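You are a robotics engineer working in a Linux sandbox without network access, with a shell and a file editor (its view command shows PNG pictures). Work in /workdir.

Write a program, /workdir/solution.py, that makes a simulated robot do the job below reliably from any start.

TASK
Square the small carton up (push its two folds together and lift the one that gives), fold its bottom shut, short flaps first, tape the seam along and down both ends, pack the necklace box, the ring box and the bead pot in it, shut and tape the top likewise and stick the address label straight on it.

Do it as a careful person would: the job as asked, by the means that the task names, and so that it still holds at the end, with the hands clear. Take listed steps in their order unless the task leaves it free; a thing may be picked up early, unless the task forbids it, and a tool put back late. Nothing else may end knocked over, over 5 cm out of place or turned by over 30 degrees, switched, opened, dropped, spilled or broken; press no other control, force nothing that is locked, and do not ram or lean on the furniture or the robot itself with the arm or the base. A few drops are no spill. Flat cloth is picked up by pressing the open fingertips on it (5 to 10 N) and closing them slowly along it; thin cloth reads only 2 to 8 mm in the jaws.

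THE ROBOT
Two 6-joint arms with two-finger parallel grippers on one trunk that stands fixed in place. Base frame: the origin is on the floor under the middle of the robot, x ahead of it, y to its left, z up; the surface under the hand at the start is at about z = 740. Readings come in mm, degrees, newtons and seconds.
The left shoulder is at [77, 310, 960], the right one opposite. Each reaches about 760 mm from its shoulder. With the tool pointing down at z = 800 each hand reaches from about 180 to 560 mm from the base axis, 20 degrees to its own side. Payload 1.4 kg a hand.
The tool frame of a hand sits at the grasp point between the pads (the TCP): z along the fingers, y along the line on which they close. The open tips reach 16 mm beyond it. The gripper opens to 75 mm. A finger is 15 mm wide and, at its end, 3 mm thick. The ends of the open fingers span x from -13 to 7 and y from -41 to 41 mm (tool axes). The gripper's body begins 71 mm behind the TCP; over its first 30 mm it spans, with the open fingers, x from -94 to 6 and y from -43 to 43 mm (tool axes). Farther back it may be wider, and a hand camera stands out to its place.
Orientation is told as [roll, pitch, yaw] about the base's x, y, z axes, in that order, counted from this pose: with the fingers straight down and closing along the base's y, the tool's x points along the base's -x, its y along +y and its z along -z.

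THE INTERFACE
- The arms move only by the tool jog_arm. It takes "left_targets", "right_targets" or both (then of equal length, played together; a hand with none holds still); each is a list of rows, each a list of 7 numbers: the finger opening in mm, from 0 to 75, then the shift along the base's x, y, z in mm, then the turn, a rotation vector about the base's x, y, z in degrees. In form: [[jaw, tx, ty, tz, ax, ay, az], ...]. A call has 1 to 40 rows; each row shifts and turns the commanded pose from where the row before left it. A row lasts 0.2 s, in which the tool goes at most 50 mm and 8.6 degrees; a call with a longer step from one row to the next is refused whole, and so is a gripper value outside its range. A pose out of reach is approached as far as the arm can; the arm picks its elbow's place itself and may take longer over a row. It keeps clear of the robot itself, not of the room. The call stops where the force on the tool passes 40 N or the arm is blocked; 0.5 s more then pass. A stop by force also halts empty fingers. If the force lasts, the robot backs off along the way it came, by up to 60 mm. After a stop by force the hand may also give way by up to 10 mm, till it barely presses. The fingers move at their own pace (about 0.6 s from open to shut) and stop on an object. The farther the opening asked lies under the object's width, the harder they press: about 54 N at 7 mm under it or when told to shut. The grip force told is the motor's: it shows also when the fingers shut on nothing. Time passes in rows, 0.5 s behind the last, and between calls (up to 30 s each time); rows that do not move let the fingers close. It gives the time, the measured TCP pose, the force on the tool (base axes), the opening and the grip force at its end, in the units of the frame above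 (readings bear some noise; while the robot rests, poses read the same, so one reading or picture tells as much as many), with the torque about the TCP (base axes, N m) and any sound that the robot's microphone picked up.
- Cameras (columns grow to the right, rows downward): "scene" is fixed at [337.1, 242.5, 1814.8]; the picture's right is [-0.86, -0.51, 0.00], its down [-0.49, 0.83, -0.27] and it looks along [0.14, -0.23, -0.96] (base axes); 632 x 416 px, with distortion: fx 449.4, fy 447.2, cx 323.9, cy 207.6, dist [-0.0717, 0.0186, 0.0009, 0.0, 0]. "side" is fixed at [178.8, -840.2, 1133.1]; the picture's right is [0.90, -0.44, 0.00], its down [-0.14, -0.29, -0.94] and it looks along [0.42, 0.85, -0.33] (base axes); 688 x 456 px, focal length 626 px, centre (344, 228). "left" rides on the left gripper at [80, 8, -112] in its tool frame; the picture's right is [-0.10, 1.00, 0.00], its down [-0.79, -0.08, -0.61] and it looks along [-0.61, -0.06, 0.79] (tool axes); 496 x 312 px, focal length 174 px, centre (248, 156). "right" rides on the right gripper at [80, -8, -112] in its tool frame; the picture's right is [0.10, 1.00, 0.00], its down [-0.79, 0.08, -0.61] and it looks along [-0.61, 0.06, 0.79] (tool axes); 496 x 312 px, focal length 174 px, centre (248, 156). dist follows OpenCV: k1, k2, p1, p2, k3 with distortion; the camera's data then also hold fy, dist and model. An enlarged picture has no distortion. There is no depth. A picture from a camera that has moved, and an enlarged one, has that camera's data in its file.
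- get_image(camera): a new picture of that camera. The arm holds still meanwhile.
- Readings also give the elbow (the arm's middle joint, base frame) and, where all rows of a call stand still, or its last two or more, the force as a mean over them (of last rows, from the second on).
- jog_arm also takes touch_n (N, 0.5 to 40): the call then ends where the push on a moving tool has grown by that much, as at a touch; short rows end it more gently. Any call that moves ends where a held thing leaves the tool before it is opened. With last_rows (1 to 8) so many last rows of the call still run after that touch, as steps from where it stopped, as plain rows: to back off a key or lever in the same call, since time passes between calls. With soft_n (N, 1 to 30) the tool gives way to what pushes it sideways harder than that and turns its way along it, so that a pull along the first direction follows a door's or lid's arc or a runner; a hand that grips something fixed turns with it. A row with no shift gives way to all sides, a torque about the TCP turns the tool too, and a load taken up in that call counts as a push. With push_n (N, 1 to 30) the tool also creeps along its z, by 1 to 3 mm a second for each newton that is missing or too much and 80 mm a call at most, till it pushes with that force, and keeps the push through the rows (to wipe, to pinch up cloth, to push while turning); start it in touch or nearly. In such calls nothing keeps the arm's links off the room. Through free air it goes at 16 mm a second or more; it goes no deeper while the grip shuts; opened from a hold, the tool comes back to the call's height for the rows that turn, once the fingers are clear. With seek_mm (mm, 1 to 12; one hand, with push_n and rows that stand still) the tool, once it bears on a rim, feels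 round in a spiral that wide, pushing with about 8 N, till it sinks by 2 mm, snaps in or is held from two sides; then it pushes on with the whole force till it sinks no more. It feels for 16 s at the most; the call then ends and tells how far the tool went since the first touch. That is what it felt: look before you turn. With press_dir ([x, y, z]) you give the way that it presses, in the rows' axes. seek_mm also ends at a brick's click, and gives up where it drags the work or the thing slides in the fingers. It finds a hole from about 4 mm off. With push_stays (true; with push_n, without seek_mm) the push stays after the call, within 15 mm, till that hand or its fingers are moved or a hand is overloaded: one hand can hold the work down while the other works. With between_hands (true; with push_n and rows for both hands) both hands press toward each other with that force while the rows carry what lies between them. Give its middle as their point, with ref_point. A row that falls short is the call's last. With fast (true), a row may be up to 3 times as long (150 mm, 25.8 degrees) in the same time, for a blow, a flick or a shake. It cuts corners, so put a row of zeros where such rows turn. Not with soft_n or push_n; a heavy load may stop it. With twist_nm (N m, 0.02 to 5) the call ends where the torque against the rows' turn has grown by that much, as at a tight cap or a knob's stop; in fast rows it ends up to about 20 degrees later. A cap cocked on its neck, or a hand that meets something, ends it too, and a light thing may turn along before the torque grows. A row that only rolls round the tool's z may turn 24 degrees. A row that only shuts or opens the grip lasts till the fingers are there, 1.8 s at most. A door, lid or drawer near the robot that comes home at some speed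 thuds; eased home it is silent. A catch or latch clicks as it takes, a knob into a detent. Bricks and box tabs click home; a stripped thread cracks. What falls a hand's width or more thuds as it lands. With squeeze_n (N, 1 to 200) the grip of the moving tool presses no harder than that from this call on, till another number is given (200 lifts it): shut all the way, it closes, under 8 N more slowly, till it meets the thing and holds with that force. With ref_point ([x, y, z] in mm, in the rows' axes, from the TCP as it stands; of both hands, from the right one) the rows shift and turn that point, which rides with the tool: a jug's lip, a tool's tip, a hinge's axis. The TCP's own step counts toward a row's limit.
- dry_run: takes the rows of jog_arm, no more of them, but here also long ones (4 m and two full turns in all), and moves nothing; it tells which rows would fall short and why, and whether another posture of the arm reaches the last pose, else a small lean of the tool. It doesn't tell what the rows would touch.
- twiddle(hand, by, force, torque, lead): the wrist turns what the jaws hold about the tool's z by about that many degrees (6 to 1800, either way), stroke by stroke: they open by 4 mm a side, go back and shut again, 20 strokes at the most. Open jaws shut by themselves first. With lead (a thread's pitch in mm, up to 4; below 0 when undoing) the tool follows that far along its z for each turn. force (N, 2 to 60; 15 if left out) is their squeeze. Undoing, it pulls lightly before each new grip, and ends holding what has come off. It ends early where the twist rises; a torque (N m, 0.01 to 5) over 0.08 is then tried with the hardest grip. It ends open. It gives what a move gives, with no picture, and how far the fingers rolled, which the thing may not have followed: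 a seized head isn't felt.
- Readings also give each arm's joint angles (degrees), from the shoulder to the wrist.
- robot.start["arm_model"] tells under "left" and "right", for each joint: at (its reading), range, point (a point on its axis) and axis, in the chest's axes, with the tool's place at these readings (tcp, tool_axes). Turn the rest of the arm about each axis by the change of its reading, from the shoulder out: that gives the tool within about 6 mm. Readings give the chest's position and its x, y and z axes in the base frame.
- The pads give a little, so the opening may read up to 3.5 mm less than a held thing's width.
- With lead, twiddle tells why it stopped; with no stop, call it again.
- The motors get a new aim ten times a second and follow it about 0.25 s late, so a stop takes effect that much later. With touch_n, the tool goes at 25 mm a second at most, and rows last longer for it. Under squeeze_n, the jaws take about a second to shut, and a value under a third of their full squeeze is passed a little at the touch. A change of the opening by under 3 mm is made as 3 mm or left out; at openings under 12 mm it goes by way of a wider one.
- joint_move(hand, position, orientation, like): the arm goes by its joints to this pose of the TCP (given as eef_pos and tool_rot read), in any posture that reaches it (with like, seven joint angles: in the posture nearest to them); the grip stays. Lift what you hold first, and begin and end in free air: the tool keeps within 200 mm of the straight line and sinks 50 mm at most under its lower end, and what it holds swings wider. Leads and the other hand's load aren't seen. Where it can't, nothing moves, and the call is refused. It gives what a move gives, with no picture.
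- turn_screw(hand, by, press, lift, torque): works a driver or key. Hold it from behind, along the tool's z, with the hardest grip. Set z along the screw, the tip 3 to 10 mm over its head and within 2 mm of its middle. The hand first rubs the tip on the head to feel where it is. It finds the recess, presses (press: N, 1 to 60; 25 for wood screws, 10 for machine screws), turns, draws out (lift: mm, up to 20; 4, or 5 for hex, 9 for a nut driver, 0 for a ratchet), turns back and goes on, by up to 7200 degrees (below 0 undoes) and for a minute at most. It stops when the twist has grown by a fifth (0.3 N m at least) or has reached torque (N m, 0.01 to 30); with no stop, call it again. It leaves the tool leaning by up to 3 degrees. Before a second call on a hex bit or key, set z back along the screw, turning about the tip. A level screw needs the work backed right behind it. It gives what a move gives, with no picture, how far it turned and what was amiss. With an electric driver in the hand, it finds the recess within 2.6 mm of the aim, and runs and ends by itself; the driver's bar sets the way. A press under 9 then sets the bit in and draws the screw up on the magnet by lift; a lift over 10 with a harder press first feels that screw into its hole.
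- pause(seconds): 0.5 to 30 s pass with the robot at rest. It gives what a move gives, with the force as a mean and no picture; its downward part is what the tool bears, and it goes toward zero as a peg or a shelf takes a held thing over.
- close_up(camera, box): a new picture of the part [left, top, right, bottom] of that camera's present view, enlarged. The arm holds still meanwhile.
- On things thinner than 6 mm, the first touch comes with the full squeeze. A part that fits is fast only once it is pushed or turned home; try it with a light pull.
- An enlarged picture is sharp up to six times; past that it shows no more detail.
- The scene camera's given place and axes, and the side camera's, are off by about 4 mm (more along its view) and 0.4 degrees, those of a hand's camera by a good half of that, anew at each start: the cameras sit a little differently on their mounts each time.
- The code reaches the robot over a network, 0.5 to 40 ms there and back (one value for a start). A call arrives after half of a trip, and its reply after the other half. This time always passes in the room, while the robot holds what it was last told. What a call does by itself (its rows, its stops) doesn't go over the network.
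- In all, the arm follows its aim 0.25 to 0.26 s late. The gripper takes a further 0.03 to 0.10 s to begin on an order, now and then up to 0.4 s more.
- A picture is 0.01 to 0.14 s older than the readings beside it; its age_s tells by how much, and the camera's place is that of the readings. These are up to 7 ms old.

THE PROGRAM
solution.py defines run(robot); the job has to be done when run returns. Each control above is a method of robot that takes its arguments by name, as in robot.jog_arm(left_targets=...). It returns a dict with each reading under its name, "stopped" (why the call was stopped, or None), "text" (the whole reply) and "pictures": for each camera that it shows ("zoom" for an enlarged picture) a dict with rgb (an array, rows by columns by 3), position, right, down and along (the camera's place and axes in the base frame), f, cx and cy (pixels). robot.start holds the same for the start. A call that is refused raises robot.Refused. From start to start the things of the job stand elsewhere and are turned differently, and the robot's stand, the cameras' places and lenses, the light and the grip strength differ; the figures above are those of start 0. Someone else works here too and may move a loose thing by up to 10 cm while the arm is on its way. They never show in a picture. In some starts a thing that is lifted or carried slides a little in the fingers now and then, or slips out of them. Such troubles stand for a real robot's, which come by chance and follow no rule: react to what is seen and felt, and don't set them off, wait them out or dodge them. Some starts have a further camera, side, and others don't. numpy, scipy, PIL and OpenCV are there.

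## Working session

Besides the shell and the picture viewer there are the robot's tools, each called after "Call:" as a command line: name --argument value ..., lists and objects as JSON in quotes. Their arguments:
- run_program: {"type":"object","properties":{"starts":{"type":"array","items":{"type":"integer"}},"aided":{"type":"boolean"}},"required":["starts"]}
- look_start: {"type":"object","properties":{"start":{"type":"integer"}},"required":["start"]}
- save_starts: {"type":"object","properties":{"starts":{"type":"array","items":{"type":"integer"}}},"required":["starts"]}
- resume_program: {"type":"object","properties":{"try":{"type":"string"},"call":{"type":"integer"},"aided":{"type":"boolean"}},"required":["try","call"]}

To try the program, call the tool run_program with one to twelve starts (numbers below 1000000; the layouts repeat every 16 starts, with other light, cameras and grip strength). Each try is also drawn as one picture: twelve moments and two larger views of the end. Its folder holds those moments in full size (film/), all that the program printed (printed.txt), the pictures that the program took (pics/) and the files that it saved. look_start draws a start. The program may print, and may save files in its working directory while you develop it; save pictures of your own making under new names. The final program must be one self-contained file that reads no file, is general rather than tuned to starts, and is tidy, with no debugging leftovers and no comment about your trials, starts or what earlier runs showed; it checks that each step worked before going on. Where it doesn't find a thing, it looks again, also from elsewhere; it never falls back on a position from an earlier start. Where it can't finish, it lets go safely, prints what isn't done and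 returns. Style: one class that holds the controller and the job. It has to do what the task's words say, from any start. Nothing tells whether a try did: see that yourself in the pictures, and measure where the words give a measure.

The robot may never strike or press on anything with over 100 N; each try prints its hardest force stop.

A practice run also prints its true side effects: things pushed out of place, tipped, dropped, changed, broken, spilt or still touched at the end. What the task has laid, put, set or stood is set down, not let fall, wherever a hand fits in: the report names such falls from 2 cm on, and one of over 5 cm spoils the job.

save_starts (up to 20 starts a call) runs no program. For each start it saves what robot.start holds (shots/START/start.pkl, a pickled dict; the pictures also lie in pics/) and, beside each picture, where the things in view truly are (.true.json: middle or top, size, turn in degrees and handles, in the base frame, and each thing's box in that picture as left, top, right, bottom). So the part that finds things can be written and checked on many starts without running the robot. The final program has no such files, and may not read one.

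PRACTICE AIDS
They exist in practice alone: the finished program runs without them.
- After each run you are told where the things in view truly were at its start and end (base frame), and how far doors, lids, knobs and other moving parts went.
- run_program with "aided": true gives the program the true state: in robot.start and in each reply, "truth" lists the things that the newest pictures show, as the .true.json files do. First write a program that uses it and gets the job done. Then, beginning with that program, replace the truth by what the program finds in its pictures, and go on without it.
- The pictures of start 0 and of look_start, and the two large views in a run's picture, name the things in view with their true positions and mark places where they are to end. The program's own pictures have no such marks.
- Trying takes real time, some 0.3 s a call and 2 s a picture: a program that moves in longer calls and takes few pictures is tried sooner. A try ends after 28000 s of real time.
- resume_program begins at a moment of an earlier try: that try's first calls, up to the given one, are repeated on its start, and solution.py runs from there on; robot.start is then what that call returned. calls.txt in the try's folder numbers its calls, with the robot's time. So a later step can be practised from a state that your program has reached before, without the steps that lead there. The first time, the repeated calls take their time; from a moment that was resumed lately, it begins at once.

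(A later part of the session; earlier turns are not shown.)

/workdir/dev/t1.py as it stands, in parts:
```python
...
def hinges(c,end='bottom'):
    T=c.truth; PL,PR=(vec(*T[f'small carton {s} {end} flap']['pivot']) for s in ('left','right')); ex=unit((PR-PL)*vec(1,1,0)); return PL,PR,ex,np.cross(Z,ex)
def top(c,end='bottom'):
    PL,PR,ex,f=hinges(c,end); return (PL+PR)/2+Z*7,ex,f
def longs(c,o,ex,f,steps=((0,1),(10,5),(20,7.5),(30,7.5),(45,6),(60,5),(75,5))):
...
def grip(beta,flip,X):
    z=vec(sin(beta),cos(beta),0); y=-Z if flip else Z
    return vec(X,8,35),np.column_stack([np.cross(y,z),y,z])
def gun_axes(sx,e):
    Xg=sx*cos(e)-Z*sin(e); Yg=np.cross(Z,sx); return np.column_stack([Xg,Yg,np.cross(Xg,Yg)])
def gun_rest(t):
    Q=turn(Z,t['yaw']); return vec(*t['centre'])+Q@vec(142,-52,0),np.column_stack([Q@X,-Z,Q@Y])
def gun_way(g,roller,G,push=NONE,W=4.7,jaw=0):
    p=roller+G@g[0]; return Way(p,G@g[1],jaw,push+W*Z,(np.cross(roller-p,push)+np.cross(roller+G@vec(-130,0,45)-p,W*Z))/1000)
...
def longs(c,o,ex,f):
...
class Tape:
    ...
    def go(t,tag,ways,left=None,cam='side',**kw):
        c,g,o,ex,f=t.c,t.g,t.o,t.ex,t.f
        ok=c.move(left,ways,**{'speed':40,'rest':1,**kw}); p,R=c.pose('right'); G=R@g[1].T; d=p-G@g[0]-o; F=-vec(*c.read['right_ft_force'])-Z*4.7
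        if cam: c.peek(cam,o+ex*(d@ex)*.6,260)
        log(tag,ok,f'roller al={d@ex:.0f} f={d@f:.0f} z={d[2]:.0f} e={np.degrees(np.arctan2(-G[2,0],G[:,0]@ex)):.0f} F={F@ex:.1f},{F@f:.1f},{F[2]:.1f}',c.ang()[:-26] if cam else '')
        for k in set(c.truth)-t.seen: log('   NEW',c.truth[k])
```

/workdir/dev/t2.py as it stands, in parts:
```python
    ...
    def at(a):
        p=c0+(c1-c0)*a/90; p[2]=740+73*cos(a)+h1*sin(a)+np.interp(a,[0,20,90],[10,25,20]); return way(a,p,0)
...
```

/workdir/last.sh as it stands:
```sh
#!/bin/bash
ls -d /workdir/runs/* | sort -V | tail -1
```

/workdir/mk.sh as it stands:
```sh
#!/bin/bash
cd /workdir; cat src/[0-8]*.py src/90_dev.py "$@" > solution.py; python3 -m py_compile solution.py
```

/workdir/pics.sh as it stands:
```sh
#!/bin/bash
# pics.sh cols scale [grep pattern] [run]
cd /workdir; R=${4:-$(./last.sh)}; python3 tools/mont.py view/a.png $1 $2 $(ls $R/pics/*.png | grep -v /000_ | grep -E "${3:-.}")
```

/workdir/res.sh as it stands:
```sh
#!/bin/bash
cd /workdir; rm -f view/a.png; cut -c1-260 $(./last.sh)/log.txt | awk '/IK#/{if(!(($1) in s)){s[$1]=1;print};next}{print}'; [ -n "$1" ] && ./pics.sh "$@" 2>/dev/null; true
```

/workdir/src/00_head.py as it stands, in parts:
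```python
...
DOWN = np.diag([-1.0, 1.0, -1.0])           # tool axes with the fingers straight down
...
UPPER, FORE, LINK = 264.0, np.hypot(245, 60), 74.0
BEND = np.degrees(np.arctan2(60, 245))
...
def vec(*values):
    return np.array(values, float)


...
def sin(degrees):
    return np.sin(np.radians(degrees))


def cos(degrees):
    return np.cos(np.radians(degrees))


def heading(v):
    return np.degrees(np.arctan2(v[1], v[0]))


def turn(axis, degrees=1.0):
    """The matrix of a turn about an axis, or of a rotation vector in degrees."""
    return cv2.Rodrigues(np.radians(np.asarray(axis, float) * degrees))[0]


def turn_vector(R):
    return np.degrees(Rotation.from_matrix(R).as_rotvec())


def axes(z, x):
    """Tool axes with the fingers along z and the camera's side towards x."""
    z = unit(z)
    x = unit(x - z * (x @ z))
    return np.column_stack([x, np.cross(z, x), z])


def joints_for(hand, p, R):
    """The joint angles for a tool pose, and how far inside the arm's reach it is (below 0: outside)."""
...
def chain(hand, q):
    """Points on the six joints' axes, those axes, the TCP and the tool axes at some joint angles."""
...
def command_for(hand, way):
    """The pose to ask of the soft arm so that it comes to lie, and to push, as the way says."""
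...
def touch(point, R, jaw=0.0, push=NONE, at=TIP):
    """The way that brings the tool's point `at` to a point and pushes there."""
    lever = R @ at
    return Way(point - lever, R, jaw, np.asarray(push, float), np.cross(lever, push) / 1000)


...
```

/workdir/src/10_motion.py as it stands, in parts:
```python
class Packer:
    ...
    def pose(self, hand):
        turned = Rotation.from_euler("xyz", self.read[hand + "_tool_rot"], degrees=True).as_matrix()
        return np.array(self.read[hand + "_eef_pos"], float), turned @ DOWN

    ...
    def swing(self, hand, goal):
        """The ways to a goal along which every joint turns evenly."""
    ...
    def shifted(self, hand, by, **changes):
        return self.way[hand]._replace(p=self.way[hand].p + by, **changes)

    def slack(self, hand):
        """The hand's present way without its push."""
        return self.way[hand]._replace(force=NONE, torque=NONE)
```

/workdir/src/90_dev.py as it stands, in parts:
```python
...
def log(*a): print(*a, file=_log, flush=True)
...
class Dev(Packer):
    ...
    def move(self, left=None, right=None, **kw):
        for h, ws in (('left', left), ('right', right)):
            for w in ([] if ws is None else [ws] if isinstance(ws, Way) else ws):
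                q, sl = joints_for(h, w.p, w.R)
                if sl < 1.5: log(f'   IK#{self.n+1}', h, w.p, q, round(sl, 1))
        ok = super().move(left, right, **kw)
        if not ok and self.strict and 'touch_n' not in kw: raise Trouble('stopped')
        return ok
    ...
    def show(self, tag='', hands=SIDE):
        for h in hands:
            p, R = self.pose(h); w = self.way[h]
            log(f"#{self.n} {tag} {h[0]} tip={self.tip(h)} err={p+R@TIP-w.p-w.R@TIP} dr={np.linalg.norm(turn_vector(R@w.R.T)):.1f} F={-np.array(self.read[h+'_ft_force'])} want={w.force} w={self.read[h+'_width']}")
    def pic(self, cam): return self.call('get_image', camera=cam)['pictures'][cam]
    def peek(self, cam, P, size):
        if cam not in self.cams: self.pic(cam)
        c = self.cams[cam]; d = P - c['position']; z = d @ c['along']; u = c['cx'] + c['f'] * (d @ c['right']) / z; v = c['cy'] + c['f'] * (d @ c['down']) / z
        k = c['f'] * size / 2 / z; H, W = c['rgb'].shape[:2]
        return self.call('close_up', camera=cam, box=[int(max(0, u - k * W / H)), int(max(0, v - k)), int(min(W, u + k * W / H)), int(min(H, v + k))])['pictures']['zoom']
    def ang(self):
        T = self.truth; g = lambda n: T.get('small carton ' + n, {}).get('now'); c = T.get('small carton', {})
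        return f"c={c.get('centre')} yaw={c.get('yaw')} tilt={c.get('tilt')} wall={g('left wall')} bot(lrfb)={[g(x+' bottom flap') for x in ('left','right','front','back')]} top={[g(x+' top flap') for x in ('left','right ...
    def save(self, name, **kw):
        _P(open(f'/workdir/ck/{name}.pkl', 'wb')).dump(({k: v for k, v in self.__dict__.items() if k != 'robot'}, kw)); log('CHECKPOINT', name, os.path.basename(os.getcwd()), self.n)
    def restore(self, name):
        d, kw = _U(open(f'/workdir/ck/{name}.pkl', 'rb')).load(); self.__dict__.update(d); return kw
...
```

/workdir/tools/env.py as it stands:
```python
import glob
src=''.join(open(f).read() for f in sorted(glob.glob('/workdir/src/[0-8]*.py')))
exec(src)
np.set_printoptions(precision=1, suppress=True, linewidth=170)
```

View /workdir/view/a.png

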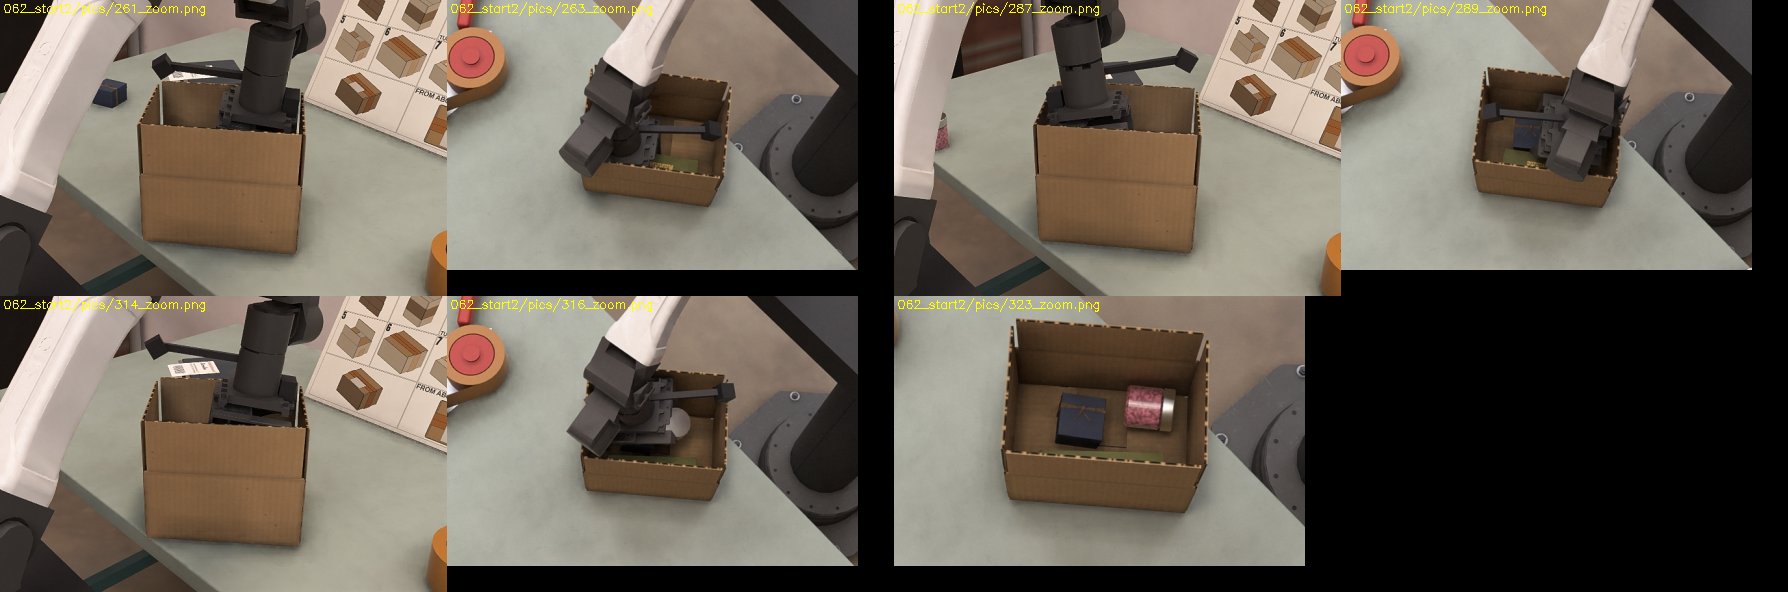

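```bash
cd /workdir; cat dev/e17.py dev/e20.py dev/e22.py; cat runs/049_start2/log.txt | cut -c1-200
```

```text
def run(robot):
    c=Dev(robot); c.restore('short2'); o,ex,f=top(c)
    RH=axes(turn(ex,28)@-Z,-f); hold=lambda h,k=-12:touch(o+f*k+Z*h,RH,75)
    def pinch(s,a,jaw,V=0,back=0,M=0):
        T=turn(ex,s*a); z=-Z*cos(60)+ex*sin(60); R=T@axes(z,-Z)
        w=touch(o-Z*3.5+s*f*70+T@(Z*54+s*f*2-z*back)-ex*62,R,jaw,-Z*V,at=vec(0,0,12)); return w._replace(torque=w.torque+s*ex*M)
    c.move(c.swing('left',pinch(1,0,45,0,70)),c.swing('right',hold(110))); c.move(pinch(1,0,45),[hold(30,-20),hold(-10,-32)],speed=100,rest=1)
    c.move(pinch(1,0,0),rest=3); c.move(pinch(1,0,0,7),speed=40)
    c.move([pinch(1,a,0,7,0,M) for a,M in ((15,.3),(30,.15),(45,0))],speed=60,spin=30,rest=1)
    for a in (52,60,70,80):
        c.move(pinch(1,a,0,5),speed=60,spin=30,rest=1); c.peek('side',o-ex*80,200); log(a,c.ang()[:-20]); c.show('',['left'])
    c.move(right=[touch(o-f*50+Z*110,RH,75),touch(vec(380,-450,1000),turn(Y,-20)@DOWN,50)]); c.peek('scene',o,200); log('off',c.ang()[:-20])
    for a in (60,42):
        c.move(pinch(1,a,0,2),rest=1); c.peek('scene',o,200); log(a,c.ang()[:-20])
    for a in (60,80):
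        c.move(pinch(1,a,0,5),speed=60,spin=30,rest=1); c.peek('scene',o,200); log(a,c.ang()[:-20])
def run(robot):
    c=Dev(robot); g=c.restore('down4')['g']; o,ex,f=top(c); t=Tape(c,g,o,ex); at,go=t.at,t.go
    for e in (45,55): go(e,[at(297,e,3,0,2)],cam=None)
    go('off',[at(297,55,0,30)],cam=None)
    c.move(c.slack('left')); c.move(c.shifted('left',Z*40+f*40)); c.move(c.swing('left',touch(vec(420,200,950),turn(Y,-20)@DOWN,50)))
    c.move(right=c.shifted('right',Z*110)); c.move(right=c.swing('right',gun_way(g,vec(600,-420,960),gun_axes(vec(.9,-.44,0),30))))
    c.pic('scene'); c.peek('scene',o-ex*80,200); c.save('taped',g=g)
    P=o-ex*104-Z*40
    R=axes(ex*cos(20)-Z*sin(20),Z); R=axes(-Z*cos(20)+ex*sin(20),-ex)
    c.move(c.swing('left',touch(P-ex*40+Z*40,R,75))); c.pic('left')
def run(robot):
    c=Dev(robot); g=c.restore('taped')['g']; o,ex,f=top(c); c.at_wall(o,ex)
   !#133 heard: rip
e True roller al=-70 f=11 z=10 e=40 F=-0.7,-1.0,-6.5 
181 True roller al=-73 f=10 z=9 e=39 F=-1.0,-1.4,-7.1 
186 True roller al=-77 f=9 z=9 e=38 F=-0.6,1.0,-5.5 
191 True roller al=-81 f=9 z=9 e=38 F=-1.1,0.1,-4.6 
   !#138 heard: rip
196 True roller al=-85 f=8 z=9 e=38 F=-1.3,-0.0,-5.0 
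201 True roller al=-90 f=8 z=9 e=38 F=-0.7,-0.3,-6.0 
206 True roller al=-98 f=9 z=8 e=39 F=-0.4,1.4,-5.8 
211 True roller al=-113 f=9 z=-5 e=41 F=-0.1,0.9,0.1 
CHECKPOINT over5 049_start2 142
in True roller al=-111 f=-2 z=-4 e=36 F=-0.1,-0.5,-0.4 
   !#144 heard: snap
push True roller al=-68 f=-33 z=17 e=27 F=1.3,-1.3,-0.5 
-20 True roller al=-62 f=-37 z=8 e=26 F=0.8,0.1,-4.1 
-40 True roller al=-53 f=-39 z=7 e=22 F=0.5,0.1,-8.7 
-55 True roller al=-46 f=-44 z=6 e=19 F=0.1,-0.8,-9.9 c=[357.0, -230.0, 861.0] yaw=-45.0 tilt=90 wall=88.7 bot(lrfb)=[89.9, 89.9, 90.3, 89.6]
45 True roller al=-36 f=-39 z=5 e=28 F=1.3,0.7,-10.1 
55 True roller al=-33 f=-22 z=6 e=39 F=0.4,-0.1,-11.0 
   !#151 heard: rip
off True roller al=-149 f=6 z=-46 e=56 F=-1.0,0.8,-0.7 
   !#156 heard: snap
CHECKPOINT taped 049_start2 156
```

```bash
cd /workdir; for r in 043 049 051 053 058; do echo "## $r"; awk '/^def run/{p=1} p' runs/${r}_start2/solution.py; done; cut -c1-220 runs/045_start2/log.txt runs/047_start2/log.txt runs/051_start2/log.txt
```

```text
## 043
def run(robot):
    c=Dev(robot); g=c.restore('gun2')['g']; o,ex,f=top(c); t=Tape(c,g,o,ex); at,go=t.at,t.go
    c.move(right=c.shifted('right',Z*150)); go('high',c.swing('right',at(-55,88,0,60)._replace(p=at(-55,88,0,60).p+Z*110)),speed=200,cam=None)
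    go('near',at(-55,88,0,40),speed=150,cam=None); c.save('near2',g=g)
    go('touch',[at(-55,88,0,6),at(-55,88,3)],speed=25,cam=None)
    go('3N',[at(-40,88,3)],cam=None); go('5N',[at(-40,88,5),at(-25,88,5)],cam=None); go('7N',[at(-25,88,7),at(-8,88,7,0,2)])
    go('edge',[at(6,88,6,0,4),at(13,88,5,0,4),at(19,88,5,0,4)])
    go('top',[at(45,88,5,0,3),at(90,88,5,0,3)]); c.save('tape2',g=g)
    c.peek('side',o+ex*103-Z*30,120)
## 049
def run(robot):
    c=Dev(robot); g=c.restore('mid4')['g']; o,ex,f=top(c); t=Tape(c,g,o,ex); at,go=t.at,t.go
    RL=axes(turn(Z,-30)@(-Z*cos(48)+ex*sin(48)),-Z); u=lambda h,F=0,H=0,out=0:touch(o+ex*10+f*(52+out)+Z*h,RL,0,-Z*F+ex*H)
    def roller():
        p,R=c.pose('right'); G=R@g[1].T; d=p-G@g[0]-o; return d@ex,d@f,d[2]
    c.move([u(25),u(5),u(0,11)],speed=40,rest=1)
    go('e',[at(175,36,6,0,1.5)],cam=None)
    for s in range(181,260,5):
        go(s,[gun_way(g,o+ex*(122.5-s)+Z*12,gun_axes(ex,36),-Z*(6 if roller()[0]>-92 else 4.5)-ex*1.5)],cam=None)
        if roller()[2]<4: break
    c.peek('side',o-ex*100,150); c.save('over5',g=g)
    wall=lambda z,F,e=36,drag=1.5:gun_way(g,o-ex*115.5+Z*z,gun_axes(ex,e),ex*F-Z*drag)
    go('in',[wall(-6,1,drag=0)],cam=None)
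    go('push',[wall(-6,6.5,drag=0)],u(0,11,-4),cam=None)
    for z in (-20,-40,-55): go(z,[wall(z,6.5)],cam='side' if z==-55 else None)
    for e in (45,55): go(e,[wall(-55,5,e)],cam=None)
    go('off',[wall(-55,0,55,0),at(297,55,0,30)],u(0,11),cam=None)
    c.move(c.slack('left')); c.move(c.shifted('left',Z*40+f*40)); c.move(c.swing('left',touch(vec(420,200,950),turn(Y,-20)@DOWN,50)))
    c.move(right=c.shifted('right',Z*110)); c.move(right=c.swing('right',gun_way(g,vec(600,-420,960),gun_axes(vec(.9,-.44,0),30))))
    c.save('taped',g=g)
    P=o-ex*104-Z*40; R=axes(-Z*cos(20)+ex*sin(20),-ex)
    c.move(c.swing('left',touch(P-ex*40+Z*40,R,75))); c.pic('left'); c.peek('left',P,260)
## 051
def run(robot):
    c=Dev(robot); g=c.restore('over5')['g']; o,ex,f=top(c); t=Tape(c,g,o,ex); at,go=t.at,t.go
    RL=axes(turn(Z,-30)@(-Z*cos(48)+ex*sin(48)),-Z); u=lambda h,F=0,H=0,out=0:touch(o+ex*10+f*(52+out)+Z*h,RL,0,-Z*F+ex*H)
    wall=lambda z,F,e=36,drag=1.5:gun_way(g,o-ex*115.5+Z*z,gun_axes(ex,e),ex*F-Z*drag)
    go('in',[wall(-16,1.5)],cam=None)
    go('push',[wall(-18,6.5)],u(0,11,0),cam=None)
    for z in (-30,-42,-55): go(z,[wall(z,6.5)],cam='side')
    for e in (45,55): go(e,[wall(-55,5,e)],cam=None)
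    go('off',[wall(-55,0,55,0),at(297,55,0,30)],u(0,11),cam=None)
    c.move(c.slack('left')); c.move(c.shifted('left',Z*40+f*40)); c.move(c.swing('left',touch(vec(420,200,950),turn(Y,-20)@DOWN,50)))
    c.move(right=c.shifted('right',Z*110)); c.move(right=c.swing('right',gun_way(g,vec(600,-420,960),gun_axes(vec(.9,-.44,0),30))))
    c.save('taped',g=g)
    P=o-ex*104-Z*40; R=axes(-Z*cos(20)+ex*sin(20),-ex)
    c.move(c.swing('left',touch(P-ex*40+Z*40,R,75))); c.peek('left',P,160)
## 053
def run(robot):
    c=Dev(robot); g=c.restore('taped')['g']; park_gun(c,g); c.pic('scene'); o,ex,f=top(c); c.save('parked')
    flip(c,o,ex,vec(450,-160,800),-50); c.pic('scene'); c.save('upright')
## 058
def run(robot):
    c=Dev(robot); c.restore('parked'); c.pic('scene'); o,ex,up=c.true_frame(); yaw=heading(ex); p=vec(*o[:2],740+140)
    L,R=chuck(p+Z*50,yaw,15,0); c.move(c.swing('left',L),c.swing('right',R)); seize(c,p,yaw,4); q=vec(465,-150,880); carry(c,p,yaw,q,-66,4,rest=1); unhand(c,q,-66)
    c.pic('scene'); o,ex,up=c.true_frame(); f=np.cross(Z,ex); yaw=heading(ex); log(o,yaw); c.save('straight')
    roll(c,vec(*(o-f*43)[:2],740+113),yaw,180,vec(480,-140,740+116.5),-66); c.pic('scene'); o,ex,up=c.true_frame(); log(o,ex,up); c.save('lying')
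    roll(c,vec(*(o+up*42)[:2],740+65),heading(ex),135,vec(440,-165,740+96),-52)
    c.move(c.shifted('left',Z*120-ex*30),c.shifted('right',Z*60-f*120)); c.pic('scene'); log(*c.true_frame()); c.save('upright')
   IK#118 left [ 409.6 -178.6  988.1] [54.8 62.  13.8 66.6 95.3  6.8] -2.6
#119 held l tip=[ 413.1 -180.9  915.5] err=[-3.3  4.9  0. ] dr=0.9 F=[  0.5  -1.3 -15.1] want=[  0.   0. -13.] w=39.2
lag=99 17
CHECKPOINT held3 045_start2 119
touch True roller al=123 f=1 z=-53 e=87 F=-2.8,-0.2,-2.0 
   !#121 heard: rip
press True roller al=118 f=2 z=-54 e=88 F=-5.4,1.0,-0.6 
lag=85 13 lag=39 11
   !#122 heard: rip
5N True roller al=118 f=4 z=-9 e=87 F=-5.2,0.2,1.0 c=[357.0, -227.0, 861.0] yaw=-46.0 tilt=90 wall=88.7 bot(lrfb)=[90.0, 90.0, 90.3, 89.0]
CHECKPOINT wall3 045_start2 123
-8 al=111 f=7 z=5
   !#125 heard: rip
-2 al=87 f=5 z=10
   !#126 heard: rip, rip
top True roller al=47 f=-5 z=9 e=93 F=-1.8,-1.5,-8.9 c=[356.0, -228.0, 861.0] yaw=-46.0 tilt=90 wall=88.7 bot(lrfb)=[90.0, 90.0, 90.3, 89.4]
CHECKPOINT tape2 045_start2 127
let go c=[356.0, -228.0, 861.0] yaw=-46.0 tilt=90 wall=88.7 bot(lrfb)=[90.0, 90.0, 90.3, 89.5] top=[0.2, -0.0, 1.8, 1.3]
#131 side l tip=[ 451.1 -139.   916.4] err=[1.2 0.7 0.9] dr=0.7 F=[  1.2  -0.6 -10.2] want=[  0.   0. -11.] w=0.0
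lag=93 17
CHECKPOINT side3 045_start2 131
   !#132 heard: rip, rip
mid True roller al=12 f=-7 z=11 e=66 F=-5.1,0.2,-7.6 c=[356.0, -228.0, 861.0] yaw=-46.0 tilt=90 wall=88.7 bot(lrfb)=[90.0, 90.0, 90.3, 89.5]
   !#134 heard: snap
end True roller al=-96 f=0 z=9 e=39 F=-1.6,1.1,-6.3 c=[361.0, -224.0, 861.0] yaw=-46.0 tilt=90 wall=88.7 bot(lrfb)=[90.0, 90.0, 90.3, 89.5]
CHECKPOINT end3 045_start2 135
   !#129 heard: rip, rip
mid True roller al=-17 f=6 z=12 e=68 F=-1.1,-0.6,-8.9 c=[356.0, -228.0, 861.0] yaw=-46.0 tilt=90 wall=88.7 bot(lrfb)=[90.0, 90.0, 90.3, 89.5]
   !#131 heard: rip, rip
mid2 True roller al=-71 f=9 z=12 e=53 F=-1.7,-0.0,-9.7 c=[352.0, -227.0, 862.0] yaw=-46.0 tilt=89 wall=88.7 bot(lrfb)=[90.0, 90.0, 90.3, 89.5]
CHECKPOINT mid4 047_start2 132
   !#133 heard: rip
#133 side l tip=[ 456. -150.  917.] err=[ 2.8 -0.1  2. ] dr=0.5 F=[  0.3   0.2 -12.1] want=[  0.   0. -11.] w=0.0
lag=97 17
   !#135 heard: rip
end True roller al=-133 f=8 z=-19 e=44 F=0.5,-0.2,-1.0 c=[357.0, -229.0, 861.0] yaw=-46.0 tilt=90 wall=88.7 bot(lrfb)=[90.0, 90.0, 90.3, 89.5]
CHECKPOINT end4 047_start2 136
226 True roller al=-137 f=6 z=-17 e=43 F=-1.2,1.6,0.4 
232 True roller al=-121 f=-3 z=-11 e=39 F=0.1,1.0,-1.0 
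238 True roller al=-116 f=-5 z=-8 e=37 F=2.3,-1.2,-1.0 
245 True roller al=-114 f=-6 z=-7 e=37 F=2.5,0.2,-1.4 c=[357.0, -229.0, 861.0] yaw=-46.0 tilt=90 wall=88.7 bot(lrfb)=[89.9, 90.0, 90.3, 89.5]
255 True roller al=-114 f=-5 z=-16 e=37 F=2.0,-0.3,-1.8 
275 True roller al=-114 f=-5 z=-35 e=37 F=3.2,-0.5,-1.3 
295 True roller al=-114 f=-5 z=-55 e=37 F=4.2,-0.3,-1.1 c=[357.0, -229.0, 861.0] yaw=-46.0 tilt=90 wall=88.7 bot(lrfb)=[89.9, 89.9, 90.3, 89.5]
CHECKPOINT down4 047_start2 145
45 True roller al=-115 f=-4 z=-59 e=45 F=3.4,1.4,-0.8 
   !#147 heard: snap
55 True roller al=-117 f=-2 z=-58 e=55 F=3.6,-0.0,-0.8 
65 True roller al=-121 f=6 z=-48 e=66 F=3.7,0.8,-1.5 c=[357.0, -228.0, 861.0] yaw=-46.0 tilt=90 wall=88.7 bot(lrfb)=[89.9, 89.9, 90.3, 89.5]
off True roller al=-148 f=2 z=-49 e=65 F=-0.3,0.7,-0.3 c=[357.0, -228.0, 861.0] yaw=-46.0 tilt=90 wall=88.7 bot(lrfb)=[89.9, 89.9, 90.3, 89.5]
in True roller al=-117 f=0 z=-21 e=37 F=0.2,-0.8,-0.7 
   !#144 heard: rip
push True roller al=-92 f=-20 z=-16 e=32 F=3.4,1.4,-0.2 
   !#145 heard: rip
-30 True roller al=-92 f=-18 z=-26 e=32 F=3.2,0.9,-1.7 c=[373.0, -257.0, 861.0] yaw=-38.0 tilt=90 wall=88.7 bot(lrfb)=[89.9, 89.9, 90.3, 89.5]
-42 True roller al=-93 f=-19 z=-38 e=32 F=3.5,-0.0,-1.6 c=[373.0, -257.0, 861.0] yaw=-38.0 tilt=90 wall=88.7 bot(lrfb)=[89.9, 89.9, 90.3, 89.5]
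   !#149 heard: rip
-55 True roller al=-92 f=-19 z=-51 e=32 F=4.0,-1.4,-1.5 c=[373.0, -257.0, 861.0] yaw=-38.0 tilt=90 wall=88.7 bot(lrfb)=[89.9, 89.9, 90.3, 89.5]
45 True roller al=-93 f=-16 z=-57 e=41 F=2.6,1.1,1.4 
   !#152 heard: snap
55 True roller al=-95 f=-13 z=-57 e=51 F=3.2,-1.3,1.7 
off True roller al=-146 f=2 z=-50 e=55 F=-1.4,0.7,0.4 
CHECKPOINT taped 051_start2 158
```

```bash
cd /workdir; cat >> dev/t3.py <<'EOF'
def shorts(c,end,limit):
    PL,PR,ex,f=hinges(c,end); o=(PL+PR)/2
    def ways(a,r=58,F=0,up=0):
        out=[]
        for P,s,lean,tilt,off in ((PL,1,30,20,-14),(PR,-1,3,32,14)):
            R=axes(turn(ex,tilt)@(-Z*cos(lean)+s*ex*sin(lean)),-f); k=np.sign(R[:,1]@ex*-s)
            d=s*ex*sin(a)+Z*cos(a); n=s*ex*cos(a)-Z*sin(a)
            out.append(touch(P+d*r-n*3+f*off+Z*up,R,36,n*F,at=vec(0,18*k,16)))
        return out
    L,R=ways(-15,55,0,60); c.move(c.swing('left',L),c.swing('right',R)); c.move(*ways(-15,58),speed=100,rest=1)
    c.move(*zip(*[ways(a,58,F) for a,F in ((0,1),(10,3.5),(20,5.5),(30,6),(45,6),(60,6),(75,6),(90,6),(105,5),(limit-10,5),(limit,6))]),speed=40,rest=1); c.peek('scene',o,400); log(c.ang()); c.show()
    c.move(*zip(*[ways(a,55,0) for a in (120,100,80,60,40)]),speed=60); c.move(*ways(30,55,0,50)); c.peek('side',o,400); log('free',c.ang())
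def retake(c):
    c.pic('right'); o,G=gun_rest(c.truth['red tape gun']); g=grip(15,1,-190); w=lambda h,jaw,W=0:gun_way(g,o+Z*h,G,W=W,jaw=jaw)
    c.move(right=c.swing('right',w(80,55))); c.move(right=w(-3,55),speed=100); c.move(right=w(-3,0),rest=4,squeeze_n=200); c.show('grip',['right'])
    c.pic('right'); o,G=gun_rest(c.truth['red tape gun']); p,R=c.pose('right'); g=(G.T@(p-o),G.T@R); log('g',g[0],turn_vector(g[1]@grip(15,1,0)[1].T))
    c.move(right=gun_way(g,o+Z*120,G),speed=100); return g
def seam(c,g,o,ex):
    f=np.cross(Z,ex); t=Tape(c,g,o,ex); at,go=t.at,t.go
    R=axes(-Z*cos(38)+ex*sin(38),-ex); w=lambda al,h,jaw,F=0,H=0:touch(o+ex*al+Z*h,R,jaw,-Z*F+ex*H); A=10
    c.move(c.swing('left',w(A,70,75))); c.move([w(A,40,75),w(A,20,75,6),w(A,12,50,8),w(A,0,40,13)],speed=50,rest=2); c.show('held',['left'])
    c.move(right=c.shifted('right',Z*100)); go('high',c.swing('right',at(-55,88,0,60)._replace(p=at(-55,88,0,60).p+Z*110)),speed=200,cam=None)
    go('near',at(-55,88,0,40),speed=150,cam='side')
    go('touch',[at(-55,88,0,6),at(-55,88,0)],speed=25,cam=None)
    go('press',[at(-55,88,5)],w(A,0,40,13,3),speed=60,cam=None)
    go('5N',[at(-15,88,5,0,2)])
    def roller():
        p,R=c.pose('right'); G=R@g[1].T; d=p-G@g[0]-o; return d@ex,d@f,d[2]
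    for s,F in ((-8,4),(-2,3),(4,2.5),(8,2.5),(12,2.5),(16,2.5),(20,2.5)):
        c.move(w(A,0,40,13,F*.6),gun_way(g,o+ex*115.5+Z*s,gun_axes(ex,88),-ex*F+Z*2),speed=40,rest=1); log(s,np.array(roller()))
        if roller()[0]<105: break
    go('top',[at(24,88,7,0,2),at(48,88,8,0,2)],w(A,0,40,13,1))
    RL=axes(turn(Z,-30)@(-Z*cos(48)+ex*sin(48)),-Z); u=lambda h,F=0,H=0,out=0:touch(o+ex*10+f*(52+out)+Z*h,RL,0,-Z*F+ex*H)
    c.move([w(A,0,40),w(A,25,40),u(25,out=50)],speed=100)
    go('mid',[at(120,65,8,0,2),at(175,50,8,0,2)],cam='scene')
    c.move([u(25),u(5),u(0,11)],speed=40,rest=1)
    go('e',[at(175,36,6,0,1.5)],cam=None)
    for s in range(181,260,5):
        go(s,[gun_way(g,o+ex*(122.5-s)+Z*12,gun_axes(ex,36),-Z*(6 if roller()[0]>-92 else 4.5)-ex*1.5)],cam=None)
        if roller()[2]<4: break
    wall=lambda z,F,e=36,drag=1.5:gun_way(g,o-ex*115.5+Z*z,gun_axes(ex,e),ex*F-Z*drag)
    go('in',[wall(-16,1.5)],cam=None); go('push',[wall(-18,6.5)],cam=None); go('down',[wall(-55,6.5)],cam='side')
    for e in (45,55): go(e,[wall(-55,5,e)],cam=None)
    go('off',[wall(-55,0,55,0),at(297,55,0,30)],cam=None)
    c.move(c.slack('left')); c.move(c.shifted('left',Z*40+f*40)); c.move(c.swing('left',touch(vec(420,200,950),turn(Y,-20)@DOWN,50)))
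    c.move(right=c.shifted('right',Z*130)); c.move(right=c.swing('right',gun_way(g,vec(600,-420,960),gun_axes(vec(.9,-.44,0),30))))
EOF
cat > dev/e26.py <<'EOF'
def run(robot):
    c=Dev(robot); c.restore('packed'); c.move(c.shifted('left',Z*60),squeeze_n=200); c.pic('scene'); shorts(c,'top',128); c.pic('scene'); c.save('tshort')
    o,ex,f=top(c,'top'); log(o); longs(c,o,ex,f); c.pic('scene'); o,ex,f=top(c,'top'); g=retake(c); c.save('tlong',g=g)
    seam(c,g,o,ex); c.pic('scene'); c.peek('scene',o,300); log(c.ang()); c.save('ttaped',g=g)
EOF
./mk.sh dev/t1.py dev/t2.py dev/t3.py dev/e26.py
```

```text
(no output)
```

Call:
resume_program --try "062_start2" --call 266 --aided true

```text
start 2: the program crashed; ended at 494 s after 19 calls; force stops 0; side effects: order carton front top is still touched; picture: runs/063_start2/film.png
truly, at the start (base frame, mm): small carton middle [438.0, -122.0, 742.0], turned -90.0 degrees; necklace box middle [497.0, 101.0, 753.0], turned 110.0 degrees; small carton inside top [394.0, -122.0, 813.0], turned -90.0 degrees; ring box middle [560.0, 265.0, 758.0], turned 19.0 degrees; bead pot middle [370.0, 194.0, 767.0], turned -110.0 degrees; address label middle [660.0, 131.0, 815.0], turned -120.0 degrees; small carton left bottom flap middle [356.0, -91.0, 748.0], turned to 0.0 degrees (shut 90.0, open 0.0); small carton front bottom flap middle [352.0, -122.0, 742.0], turned to 0.0 degrees (shut 90.0, open 0.0); small carton left wall middle [439.0, -92.0, 748.0], turned to 2.0 degrees (shut 90.0, open 0.0); small carton back bottom flap middle [351.0, -261.0, 751.0], turned to 0.0 degrees (shut 90.0, open 0.0); small carton right bottom flap middle [355.0, -292.0, 744.0], turned to -0.0 degrees (shut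 90.0, open 0.0); small carton back wall middle [437.0, -262.0, 751.0], turned to 178.0 degrees (shut 90.0, open 0.0); small carton left top flap middle [521.0, -93.0, 748.0], turned to 0.0 degrees (shut 90.0, open 0.0); small carton right wall middle [437.0, -293.0, 744.0], turned to 2.0 degrees (shut 90.0, open 0.0); small carton front top flap middle [525.0, -123.0, 742.0], turned to 0.0 degrees (shut 90.0, open 0.0); small carton back top flap middle [524.0, -263.0, 751.0], turned to 0.0 degrees (shut 90.0, open 0.0)
truly, at the end (base frame, mm): small carton middle [510.0, -139.0, 793.0], turned -45.0 degrees; necklace box middle [485.0, -160.0, 761.0], turned -42.0 degrees; ring box middle [463.0, -225.0, 765.0], turned 43.0 degrees; bead pot middle [411.0, -179.0, 771.0], turned -137.0 degrees; address label middle [660.0, 131.0, 815.0], turned -120.0 degrees; small carton left top flap middle [414.0, -143.0, 840.0], turned to 89.0 degrees (shut 90.0, open 0.0); small carton left wall middle [388.0, -119.0, 793.0], turned to 88.6 degrees (shut 90.0, open 0.0); small carton front top flap middle [485.0, -163.0, 853.0], turned to 74.9 degrees (shut 90.0, open 0.0); small carton back top flap middle [410.0, -243.0, 879.0], turned to 0.2 degrees (shut 90.0, open 0.0); small carton back wall middle [410.0, -242.0, 793.0], turned to 91.4 degrees (shut 90.0, open 0.0); small carton back bottom flap middle [435.0, -217.0, 742.0], turned to 89.6 degrees (shut 90.0, open 0.0); small carton right top flap middle [506.0, -238.0, 841.0], turned to 88.3 degrees (shut 90.0, open 0.0); small carton right wall middle [532.0, -263.0, 793.0], turned to 88.6 degrees (shut 90.0, open 0.0); red tape gun middle [556.0, -518.0, 769.0], turned 43.0 degrees; label feeder middle [693.0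, 111.0, 777.0], turned -120.0 degrees
truly, parts that move: small carton left bottom flap turns from 90 (shut) to 0 (open) degrees: 0 at the start, 0 to 89.9 on the way, 89.7 at the end; small carton front bottom flap turns from 90 (shut) to 0 (open) degrees: 0 at the start, 0 to 90.2 on the way, 90.1 at the end; small carton left wall turns from 90 (shut) to 0 (open) degrees: 2 at the start, 2 to 88.7 on the way, 88.6 at the end; small carton back bottom flap turns from 90 (shut) to 0 (open) degrees: 0 at the start, 0 to 89.6 on the way, 89.6 at the end; small carton right bottom flap turns from 90 (shut) to 0 (open) degrees: -0 at the start, -0 to 89.9 on the way, 89.8 at the end; small carton back wall turns from 90 (shut) to 0 (open) degrees: 178 at the start, 91.3 to 178 on the way, 91.4 at the end; small carton left top flap turns from 90 (shut) to 0 (open) degrees: 0 at the start, 0 to 128.6 on the way, 89 at the end; small carton right wall turns from 90 (shut) to 0 (open) degrees: 2 at the start, 2 to 88.7 on the way, 88.6 at the end
Traceback (most recent call last):
  File "solution.py", line 513, in run
    o,ex,f=top(c,'top'); log(o); longs(c,o,ex,f); c.pic('scene'); o,ex,f=top(c,'top'); g=retake(c); c.save('tlong',g=g)
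                                 ~~~~~^^^^^^^^^^
  File "solution.py", line 336, in longs
    c.move([pinch(1,a,0,5) for a in (60,84)],speed=60,spin=30,rest=2); c.peek('side',o,400); log(80,c.ang()[:-20]); c.show('',['left'])
    ~~~~~~^^^^^^^^^^^^^^^^^^^^^^^^^^^^^^^^^^^^^^^^^^^^^^^^^^^^^^^^^^^
  File "solution.py", line 241, in move
    if not ok and self.strict and 'touch_n' not in kw: raise Trouble('stopped')
                                                       ^^^^^^^^^^^^^^^^^^^^^^^^
<run_path>.Trouble: stopped
```

```bash
cd /workdir; ./res.sh 5 0.55 zoom
```

```text
c=[512.0, -137.0, 794.0] yaw=-45.0 tilt=90 wall=88.7 bot(lrfb)=[89.7, 89.8, 90.1, 89.5] top=[128.6, 139.9, 0.6, 0.2]
#272  l tip=[ 418.4 -171.8  816.8] err=[-7.4  0.   0.7] dr=0.9 F=[-2.   2.8 -4.7] want=[-2.6  2.6 -4.7] w=35.2
#272  r tip=[ 504.7 -217.8  809. ] err=[  6.4 -11.5   1.2] dr=3.2 F=[ 1.2 -0.4 -4.5] want=[ 2.6 -2.6 -4.7] w=35.8
free c=[512.0, -137.0, 794.0] yaw=-45.0 tilt=90 wall=88.7 bot(lrfb)=[89.8, 89.8, 90.1, 89.5] top=[71.4, 75.0, 0.6, 0.2]
CHECKPOINT tshort 063_start2 276
[ 461. -189.  847.]
at c=[512.0, -136.0, 792.0] yaw=-45.0 tilt=90 wall=88.7 bot(lrfb)=[89.7, 89.8, 90.1, 89.5] top=[9
#279  l tip=[454.  -82.6 900.3] err=[-2.6  0.2  4.2] dr=0.3 F=[-0.4 -0.  -1. ] want=[0. 0. 0.] w=44.4
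#279  r tip=[ 455.5 -196.   846.9] err=[3.  1.5 9.9] dr=1.3 F=[ 1.2  1.  -2.9] want=[0. 0. 0.] w=75.0
45 c=[510.0, -137.0, 793.0] yaw=-45.0 tilt=90 wall=88.7 bot(lrfb)=[89.7, 89.8, 90.1, 89.5] top=[91
#283  l tip=[ 427.1 -110.   880.3] err=[-2.8 -0.5 -1.8] dr=1.8 F=[-0.8  1.4 -6.8] want=[ 0.  0. -7.] w=2.4
#283  r tip=[ 455.9 -196.   846.8] err=[3.4 1.5 9.8] dr=1.4 F=[ 0.5 -0.7 -1.2] want=[0. 0. 0.] w=75.0
   !#285 left hand out of reach, approached as far as the arm can: row 7 (row 7: the arm would meet the robot's body; short by 6.0 mm and 6.0 degrees)
```

View /workdir/view/a.png

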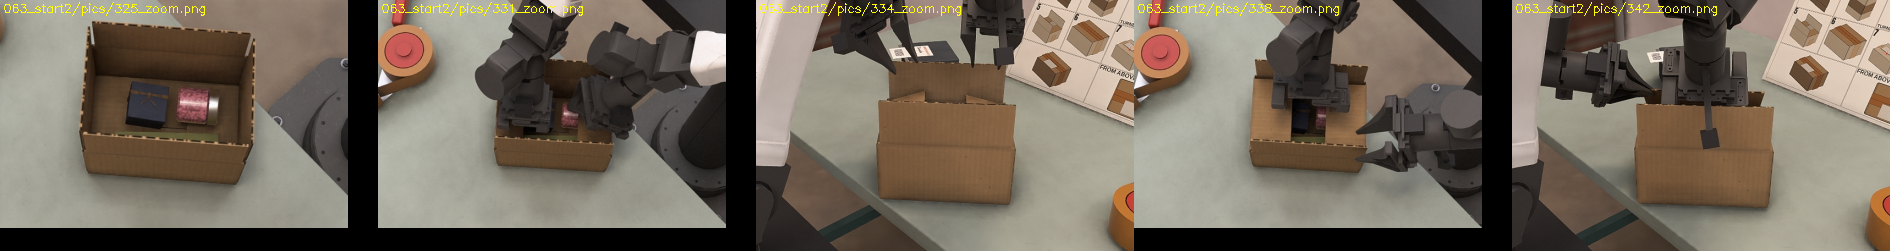

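```bash
cd /workdir; cat tools/guard.py tools/ik4.py | head -70; python3 - <<'EOF'
exec(open('/workdir/tools/env.py').read())
for o,yaw in ((vec(461,-189,847),-45),(vec(461,-189,847),-55),(vec(470,-185,847),-55),(vec(408,-178,915),-46),(vec(450,-160,915),-52)):
  ex=vec(cos(yaw),sin(yaw),0); f=np.cross(Z,ex)
  def pinch(s,a,jaw,V=0,back=0,M=0):
        T=turn(ex,s*a); z=-Z*cos(70)+ex*sin(70); R=T@axes(z,-Z)
        w=touch(o-Z*3.5+s*f*70+T@(Z*54+s*f*2-z*back)-ex*82,R,jaw,-Z*V,at=vec(0,0,12)); return w._replace(torque=w.torque+s*ex*M)
  print(o,yaw)
  for s,a in ((1,0),(1,60),(1,75),(1,84),(-1,0),(-1,84)):
    p,R=command_for('left',pinch(s,a,0,5)); q,sl=joints_for('left',p,R); P=chain('left',q)[0]; print('  ',s,a,q,round(sl),'J4',P[3],'W',P[4],'cam',p+R@vec(80,8,-112))
EOF
```

```text
exec(open('/workdir/src/00_head.py').read())
np.set_printoptions(precision=0,suppress=True,linewidth=150)
def segs(h,w):
    q,s=joints_for(h,w.p,w.R); P,_,p,R=chain(h,q)
    return [('upper',P[1],P[2]),('fore',P[2],P[3]),('link',P[3],P[4]),('hand',P[4],P[4]+R@vec(44,0,80)),('fing',P[4]+R@vec(44,0,80),p)],q
def dist(a,b):
    t=np.linspace(0,1,30)[:,None]; A=a[1]+(a[2]-a[1])*t; B=b[1]+(b[2]-b[1])*t
    return np.linalg.norm(A[:,None]-B[None],axis=2).min()
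def rep(tag,L,R):
    (a,qa),(b,qb)=segs('left',L),segs('right',R)
    d=sorted((round(dist(x,y)),x[0],y[0]) for x in a for y in b); print(tag,qa,qb,d[:9])
P=turn(Y,-15); b=vec(430,-120,900)
for l,r,g in ((0,0,135),(20,20,0),(35,0,20)): rep((l,r),touch(b+Y*g,P@turn(X,-l)@DOWN),touch(b,P@turn(X,r)@DOWN))
ex=unit(vec(-.15,-.98,0)); f=np.cross(Z,ex); ax=-ex
z=cos(45)*(turn(ax,90)@f)+sin(45)*ex; RR=turn(ax,-20)@turn(f,-38)@np.column_stack([-f,ax,-Z])
print(z.round(2).tolist(),RR[:,2].round(2).tolist())
L=touch(vec(446,-99,895)-ex*101,axes(z,-ex),60,ex*8,at=vec(-6,0,16)); R=touch(vec(446,-99,895)+ex*101,RR,0,-ex*8)
rep('flip',L,R); rep('cmd',Way(*command_for('left',L),0,0,0),Way(*command_for('right',R),0,0,0))
exec(open('tools/env.py').read())
def segs(h,w):
    q,s=joints_for(h,w.p,w.R); P,_,p,R=chain(h,q)
    return [('upper',P[1],P[2]),('fore',P[2],P[3]),('link',P[3],P[4]),('hand',P[4],P[4]+R@vec(44,0,80))],P
def dist(a,b):
    t=np.linspace(0,1,20)[:,None]; A=a[1]+(a[2]-a[1])*t; B=b[1]+(b[2]-b[1])*t
    return np.linalg.norm(A[:,None]-B[None],axis=2).min()
def gap(L,R): return min(dist(x,y) for x in segs('left',L)[0] for y in segs('right',R)[0])
if __name__=='__main__':
  for cx,cy,yaw in ((450,-160,-50),(420,-195,-40),(470,-170,-55)):
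    ex=vec(cos(yaw),sin(yaw),0); f=np.cross(Z,ex)
    for psi in (60,68):
      for p0 in (35,45,55):
        out=[]
        for a,h in ((0,105),(0,73),(45,135),(90,70)):
            z=cos(psi)*(turn(-ex,p0+a)@f)+sin(psi)*ex; w=touch(vec(cx,cy,740+h)-ex*103.5,axes(z,-ex),60,ex*7,at=vec(-7,0,16))
            q,s=joints_for('left',w.p,w.R); out.append((round(s),int(q[3]),int(q[5]),int(segs('left',w)[1][3][0])))
        print(cx,cy,yaw,psi,p0,out)
    for lean in (25,38):
      for t in (0,20,35):
        RR=turn(-ex,-t)@turn(f,lean)@np.column_stack([-f,-ex,-Z])
        print('  R',lean,t,[(round(joints_for('right',*touch(vec(cx,cy,740+h)+ex*103.5,RR)[:2])[1])) for h in (70,140,220)],RR[:,2].round(2).tolist())
[ 461. -189.  847.] -45
   1 0 [ 43.6  28.8 120.8 -29.9  88.7  -0.5] 54 J4 [ 293.9   77.4 1010.5] W [340.4  33.1 973.8] cam [335.6  48.5 839.2]
   1 60 [ 62.8  45.9 117.5 -53.  123.9 -53.5] 35 J4 [214.1   0.4 925.8] W [245.8 -61.3 899.9] cam [333.5  24.2 841.5]
   1 75 [ 64.9  54.9 114.6 -64.8 128.6 -70.5] 23 J4 [204.3  -7.6 882. ] W [234.7 -72.4 863.2] cam [333.1  17.5 838.7]
   1 84 [ 65.5  60.8 112.1 -72.2 130.2 -81.4] 16 J4 [201.2  -9.6 853.3] W [231.4 -75.7 839.6] cam [332.9  14.2 836.2]
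   -1 0 [ 63.8  32.4 114.5 -26.3 107.1   6.6] 61 J4 [ 212.7  -10.1 1010.5] W [240.9 -67.3 972.9] cam [242.4 -47.9 838.7]
   -1 84 [ 41.7  58.8 119.3 -76.7  66.9  82.2] 11 J4 [294.4  91.5 853.6] W [348.6  43.2 838.9] cam [257.9 -54.5 814.2]
[ 461. -189.  847.] -55
   1 0 [ 38.1  31.9 115.4 -26.9  74.6  -5.9] 60 J4 [ 329.3   88.5 1010.4] W [379.5  49.1 973. ] cam [373.5  61.  838.1]
   1 60 [ 57.4  44.2 122.7 -57.  109.1 -56.9] 31 J4 [231.4  32.3 924.3] W [268.9 -26.3 899.1] cam [366.9  43.3 836.3]
   1 75 [ 59.7  53.1 120.8 -69.1 113.7 -72.4] 19 J4 [219.9  26.6 881.5] W [256.  -35.2 862.6] cam [367.   37.  833.3]
   1 84 [ 60.4  59.  118.7 -76.3 115.1 -82.1] 12 J4 [216.3  25.2 853.6] W [252.1 -37.8 839. ] cam [367.1  33.5 830.8]
   -1 0 [ 58.5  29.1 120.3 -29.6  93.2   1.2] 55 J4 [ 229.8   23.2 1010.4] W [263.4 -31.5 973.7] cam [262.9 -14.5 839.2]
   -1 84 [ 36.4  60.5 113.1 -72.8  51.7  81.5] 15 J4 [330.9 100.2 853.3] W [389.4  57.1 839.5] cam [283.1 -24.8 819.8]
[ 470. -185.  847.] -55
   1 0 [ 37.   32.7 114.  -26.2  73.6  -6.4] 61 J4 [ 337.4   91.3 1010.3] W [388.4  53.  972.7] cam [382.1  64.5 837.8]
   1 60 [ 56.   44.4 122.3 -56.8 107.7 -57.2] 31 J4 [238.8  35.3 924.1] W [277.7 -22.3 898.8] cam [375.3  47.3 835.6]
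   1 75 [ 58.3  53.2 120.5 -68.9 112.3 -72.5] 19 J4 [227.1  29.6 881.2] W [264.7 -31.3 862.3] cam [375.6  41.  832.5]
   1 84 [ 59.   59.1 118.4 -76.  113.7 -82.2] 12 J4 [223.5  28.3 853.4] W [260.9 -33.9 838.7] cam [375.8  37.5 830. ]
   -1 0 [ 57.1  29.3 119.9 -29.5  91.9   0.7] 55 J4 [ 237.3   26.3 1010.3] W [272.3 -27.6 973.6] cam [271.2 -10.9 839. ]
   -1 84 [ 35.2  60.9 111.7 -71.9  50.6  81.4] 16 J4 [338.9 102.9 853.1] W [398.3  61.  839.3] cam [292.  -21.  819.9]
[ 408. -178.  915.] -46
   1 0 [ 47.6  11.3 126.1 -17.7  91.4   0.5] 49 J4 [ 250.1   91.9 1079.3] W [ 293.5   44.5 1042.7] cam [289.8  60.6 908.1]
   1 60 [ 68.6  28.6 126.1 -43.9 128.5 -52.2] 44 J4 [171.4  15.9 995.8] W [196.6 -48.5 969.5] cam [286.7  35.  912.1]
   1 75 [ 70.8  37.6 125.7 -58.5 133.4 -69.7] 29 J4 [161.7   8.1 952. ] W [185.2 -59.5 933.2] cam [285.7  28.5 909.7]
   1 84 [ 71.4  43.6 124.8 -68.  135.1 -81. ] 20 J4 [158.7   6.2 923.1] W [181.8 -62.8 909.7] cam [285.   25.1 907.4]
   -1 0 [ 69.6  17.6 117.6 -14.2 111.5   8.5] 57 J4 [ 169.6    4.5 1080. ] W [ 191.7  -54.9 1041.9] cam [195.2 -35.3 907.8]
   -1 84 [ 45.4  40.1 134.8 -73.4  69.6  82.3] 15 J4 [250.5 106.6 923.2] W [301.4  55.  908.5] cam [209.1 -40.9 882.8]
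[ 450. -160.  915.] -52
   1 0 [ 37.4  17.1 118.6 -15.5  76.7  -5.1] 56 J4 [ 307.7  110.8 1078.7] W [ 358.6   72.  1041.4] cam [352.4  84.2 906.5]
   1 60 [ 58.2  27.5 129.1 -46.7 112.8 -56.1] 41 J4 [214.8  49.9 993. ] W [251.4  -9.2 967.7] cam [346.4  65.4 906.1]
   1 75 [ 60.7  36.2 129.7 -61.1 117.6 -71.9] 27 J4 [203.8  43.6 950.3] W [238.9 -18.8 931.5] cam [346.4  59.  903.6]
   1 84 [ 61.4  42.2 129.1 -70.1 119.2 -82. ] 18 J4 [200.4  42.1 922.4] W [235.2 -21.7 908.1] cam [346.5  55.5 901.4]
   -1 0 [ 59.4  15.3 121.1 -16.6  96.8   2.5] 54 J4 [ 213.7   39.9 1078.5] W [ 246.4  -15.3 1041.7] cam [246.2   2.4 907.2]
   -1 84 [ 35.5  43.3 126.2 -68.6  53.8  81.6] 19 J4 [308.3 123.2 922.4] W [367.5  81.1 908.5] cam [265.6  -6.1 888.2]
```

```bash
cd /workdir; cat > dev/e27.py <<'EOF'
def run(robot):
    c=Dev(robot); c.move(right=c.swing('right',touch(vec(330,-560,980),turn(Y,-20)@DOWN,75)))
    p0,R0=c.asked['left']
    def pose(J4,roll):
        # level tool pointing 35 degrees left of the arm's plane
        d=J4-vec(60,300,960); sw=heading(d); out=np.hypot(*d[:2])-20; span=np.hypot(out,d[2])
        el=np.degrees(np.arccos((span**2-UPPER**2-FORE**2)/(2*UPPER*FORE))); sh=np.degrees(np.arctan2(out,d[2])-np.arctan2(FORE*sin(el),UPPER+FORE*cos(el)))
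        q=vec(-sw,sh,el+BEND,10-(sh+el+BEND-90),125,roll); return chain('left',q)[2:]
    for z in (820,860,900,940,1000,1060):
        out=[]
        for y in (-90,-45,0,45,90):
            xs=np.arange(290,90,-6); P=[(p0,R0)]+[pose(vec(x,y,z),-70) for x in xs]
            rows=[[75.,*map(float,b[0]-a[0]),*map(float,turn_vector(b[1]@a[1].T))] for a,b in zip(P,P[1:])]
            t=robot.dry_run(left_targets=rows)['text']; m=re.search(r"row (\d+): the arm would meet the robot's body",t)
            out.append(int(xs[int(m.group(1))-1]) if m else t[:90].replace('\n',' '))
        log(z,out)
    log(t)
EOF
./mk.sh dev/e27.py
```

```text
(no output)
```

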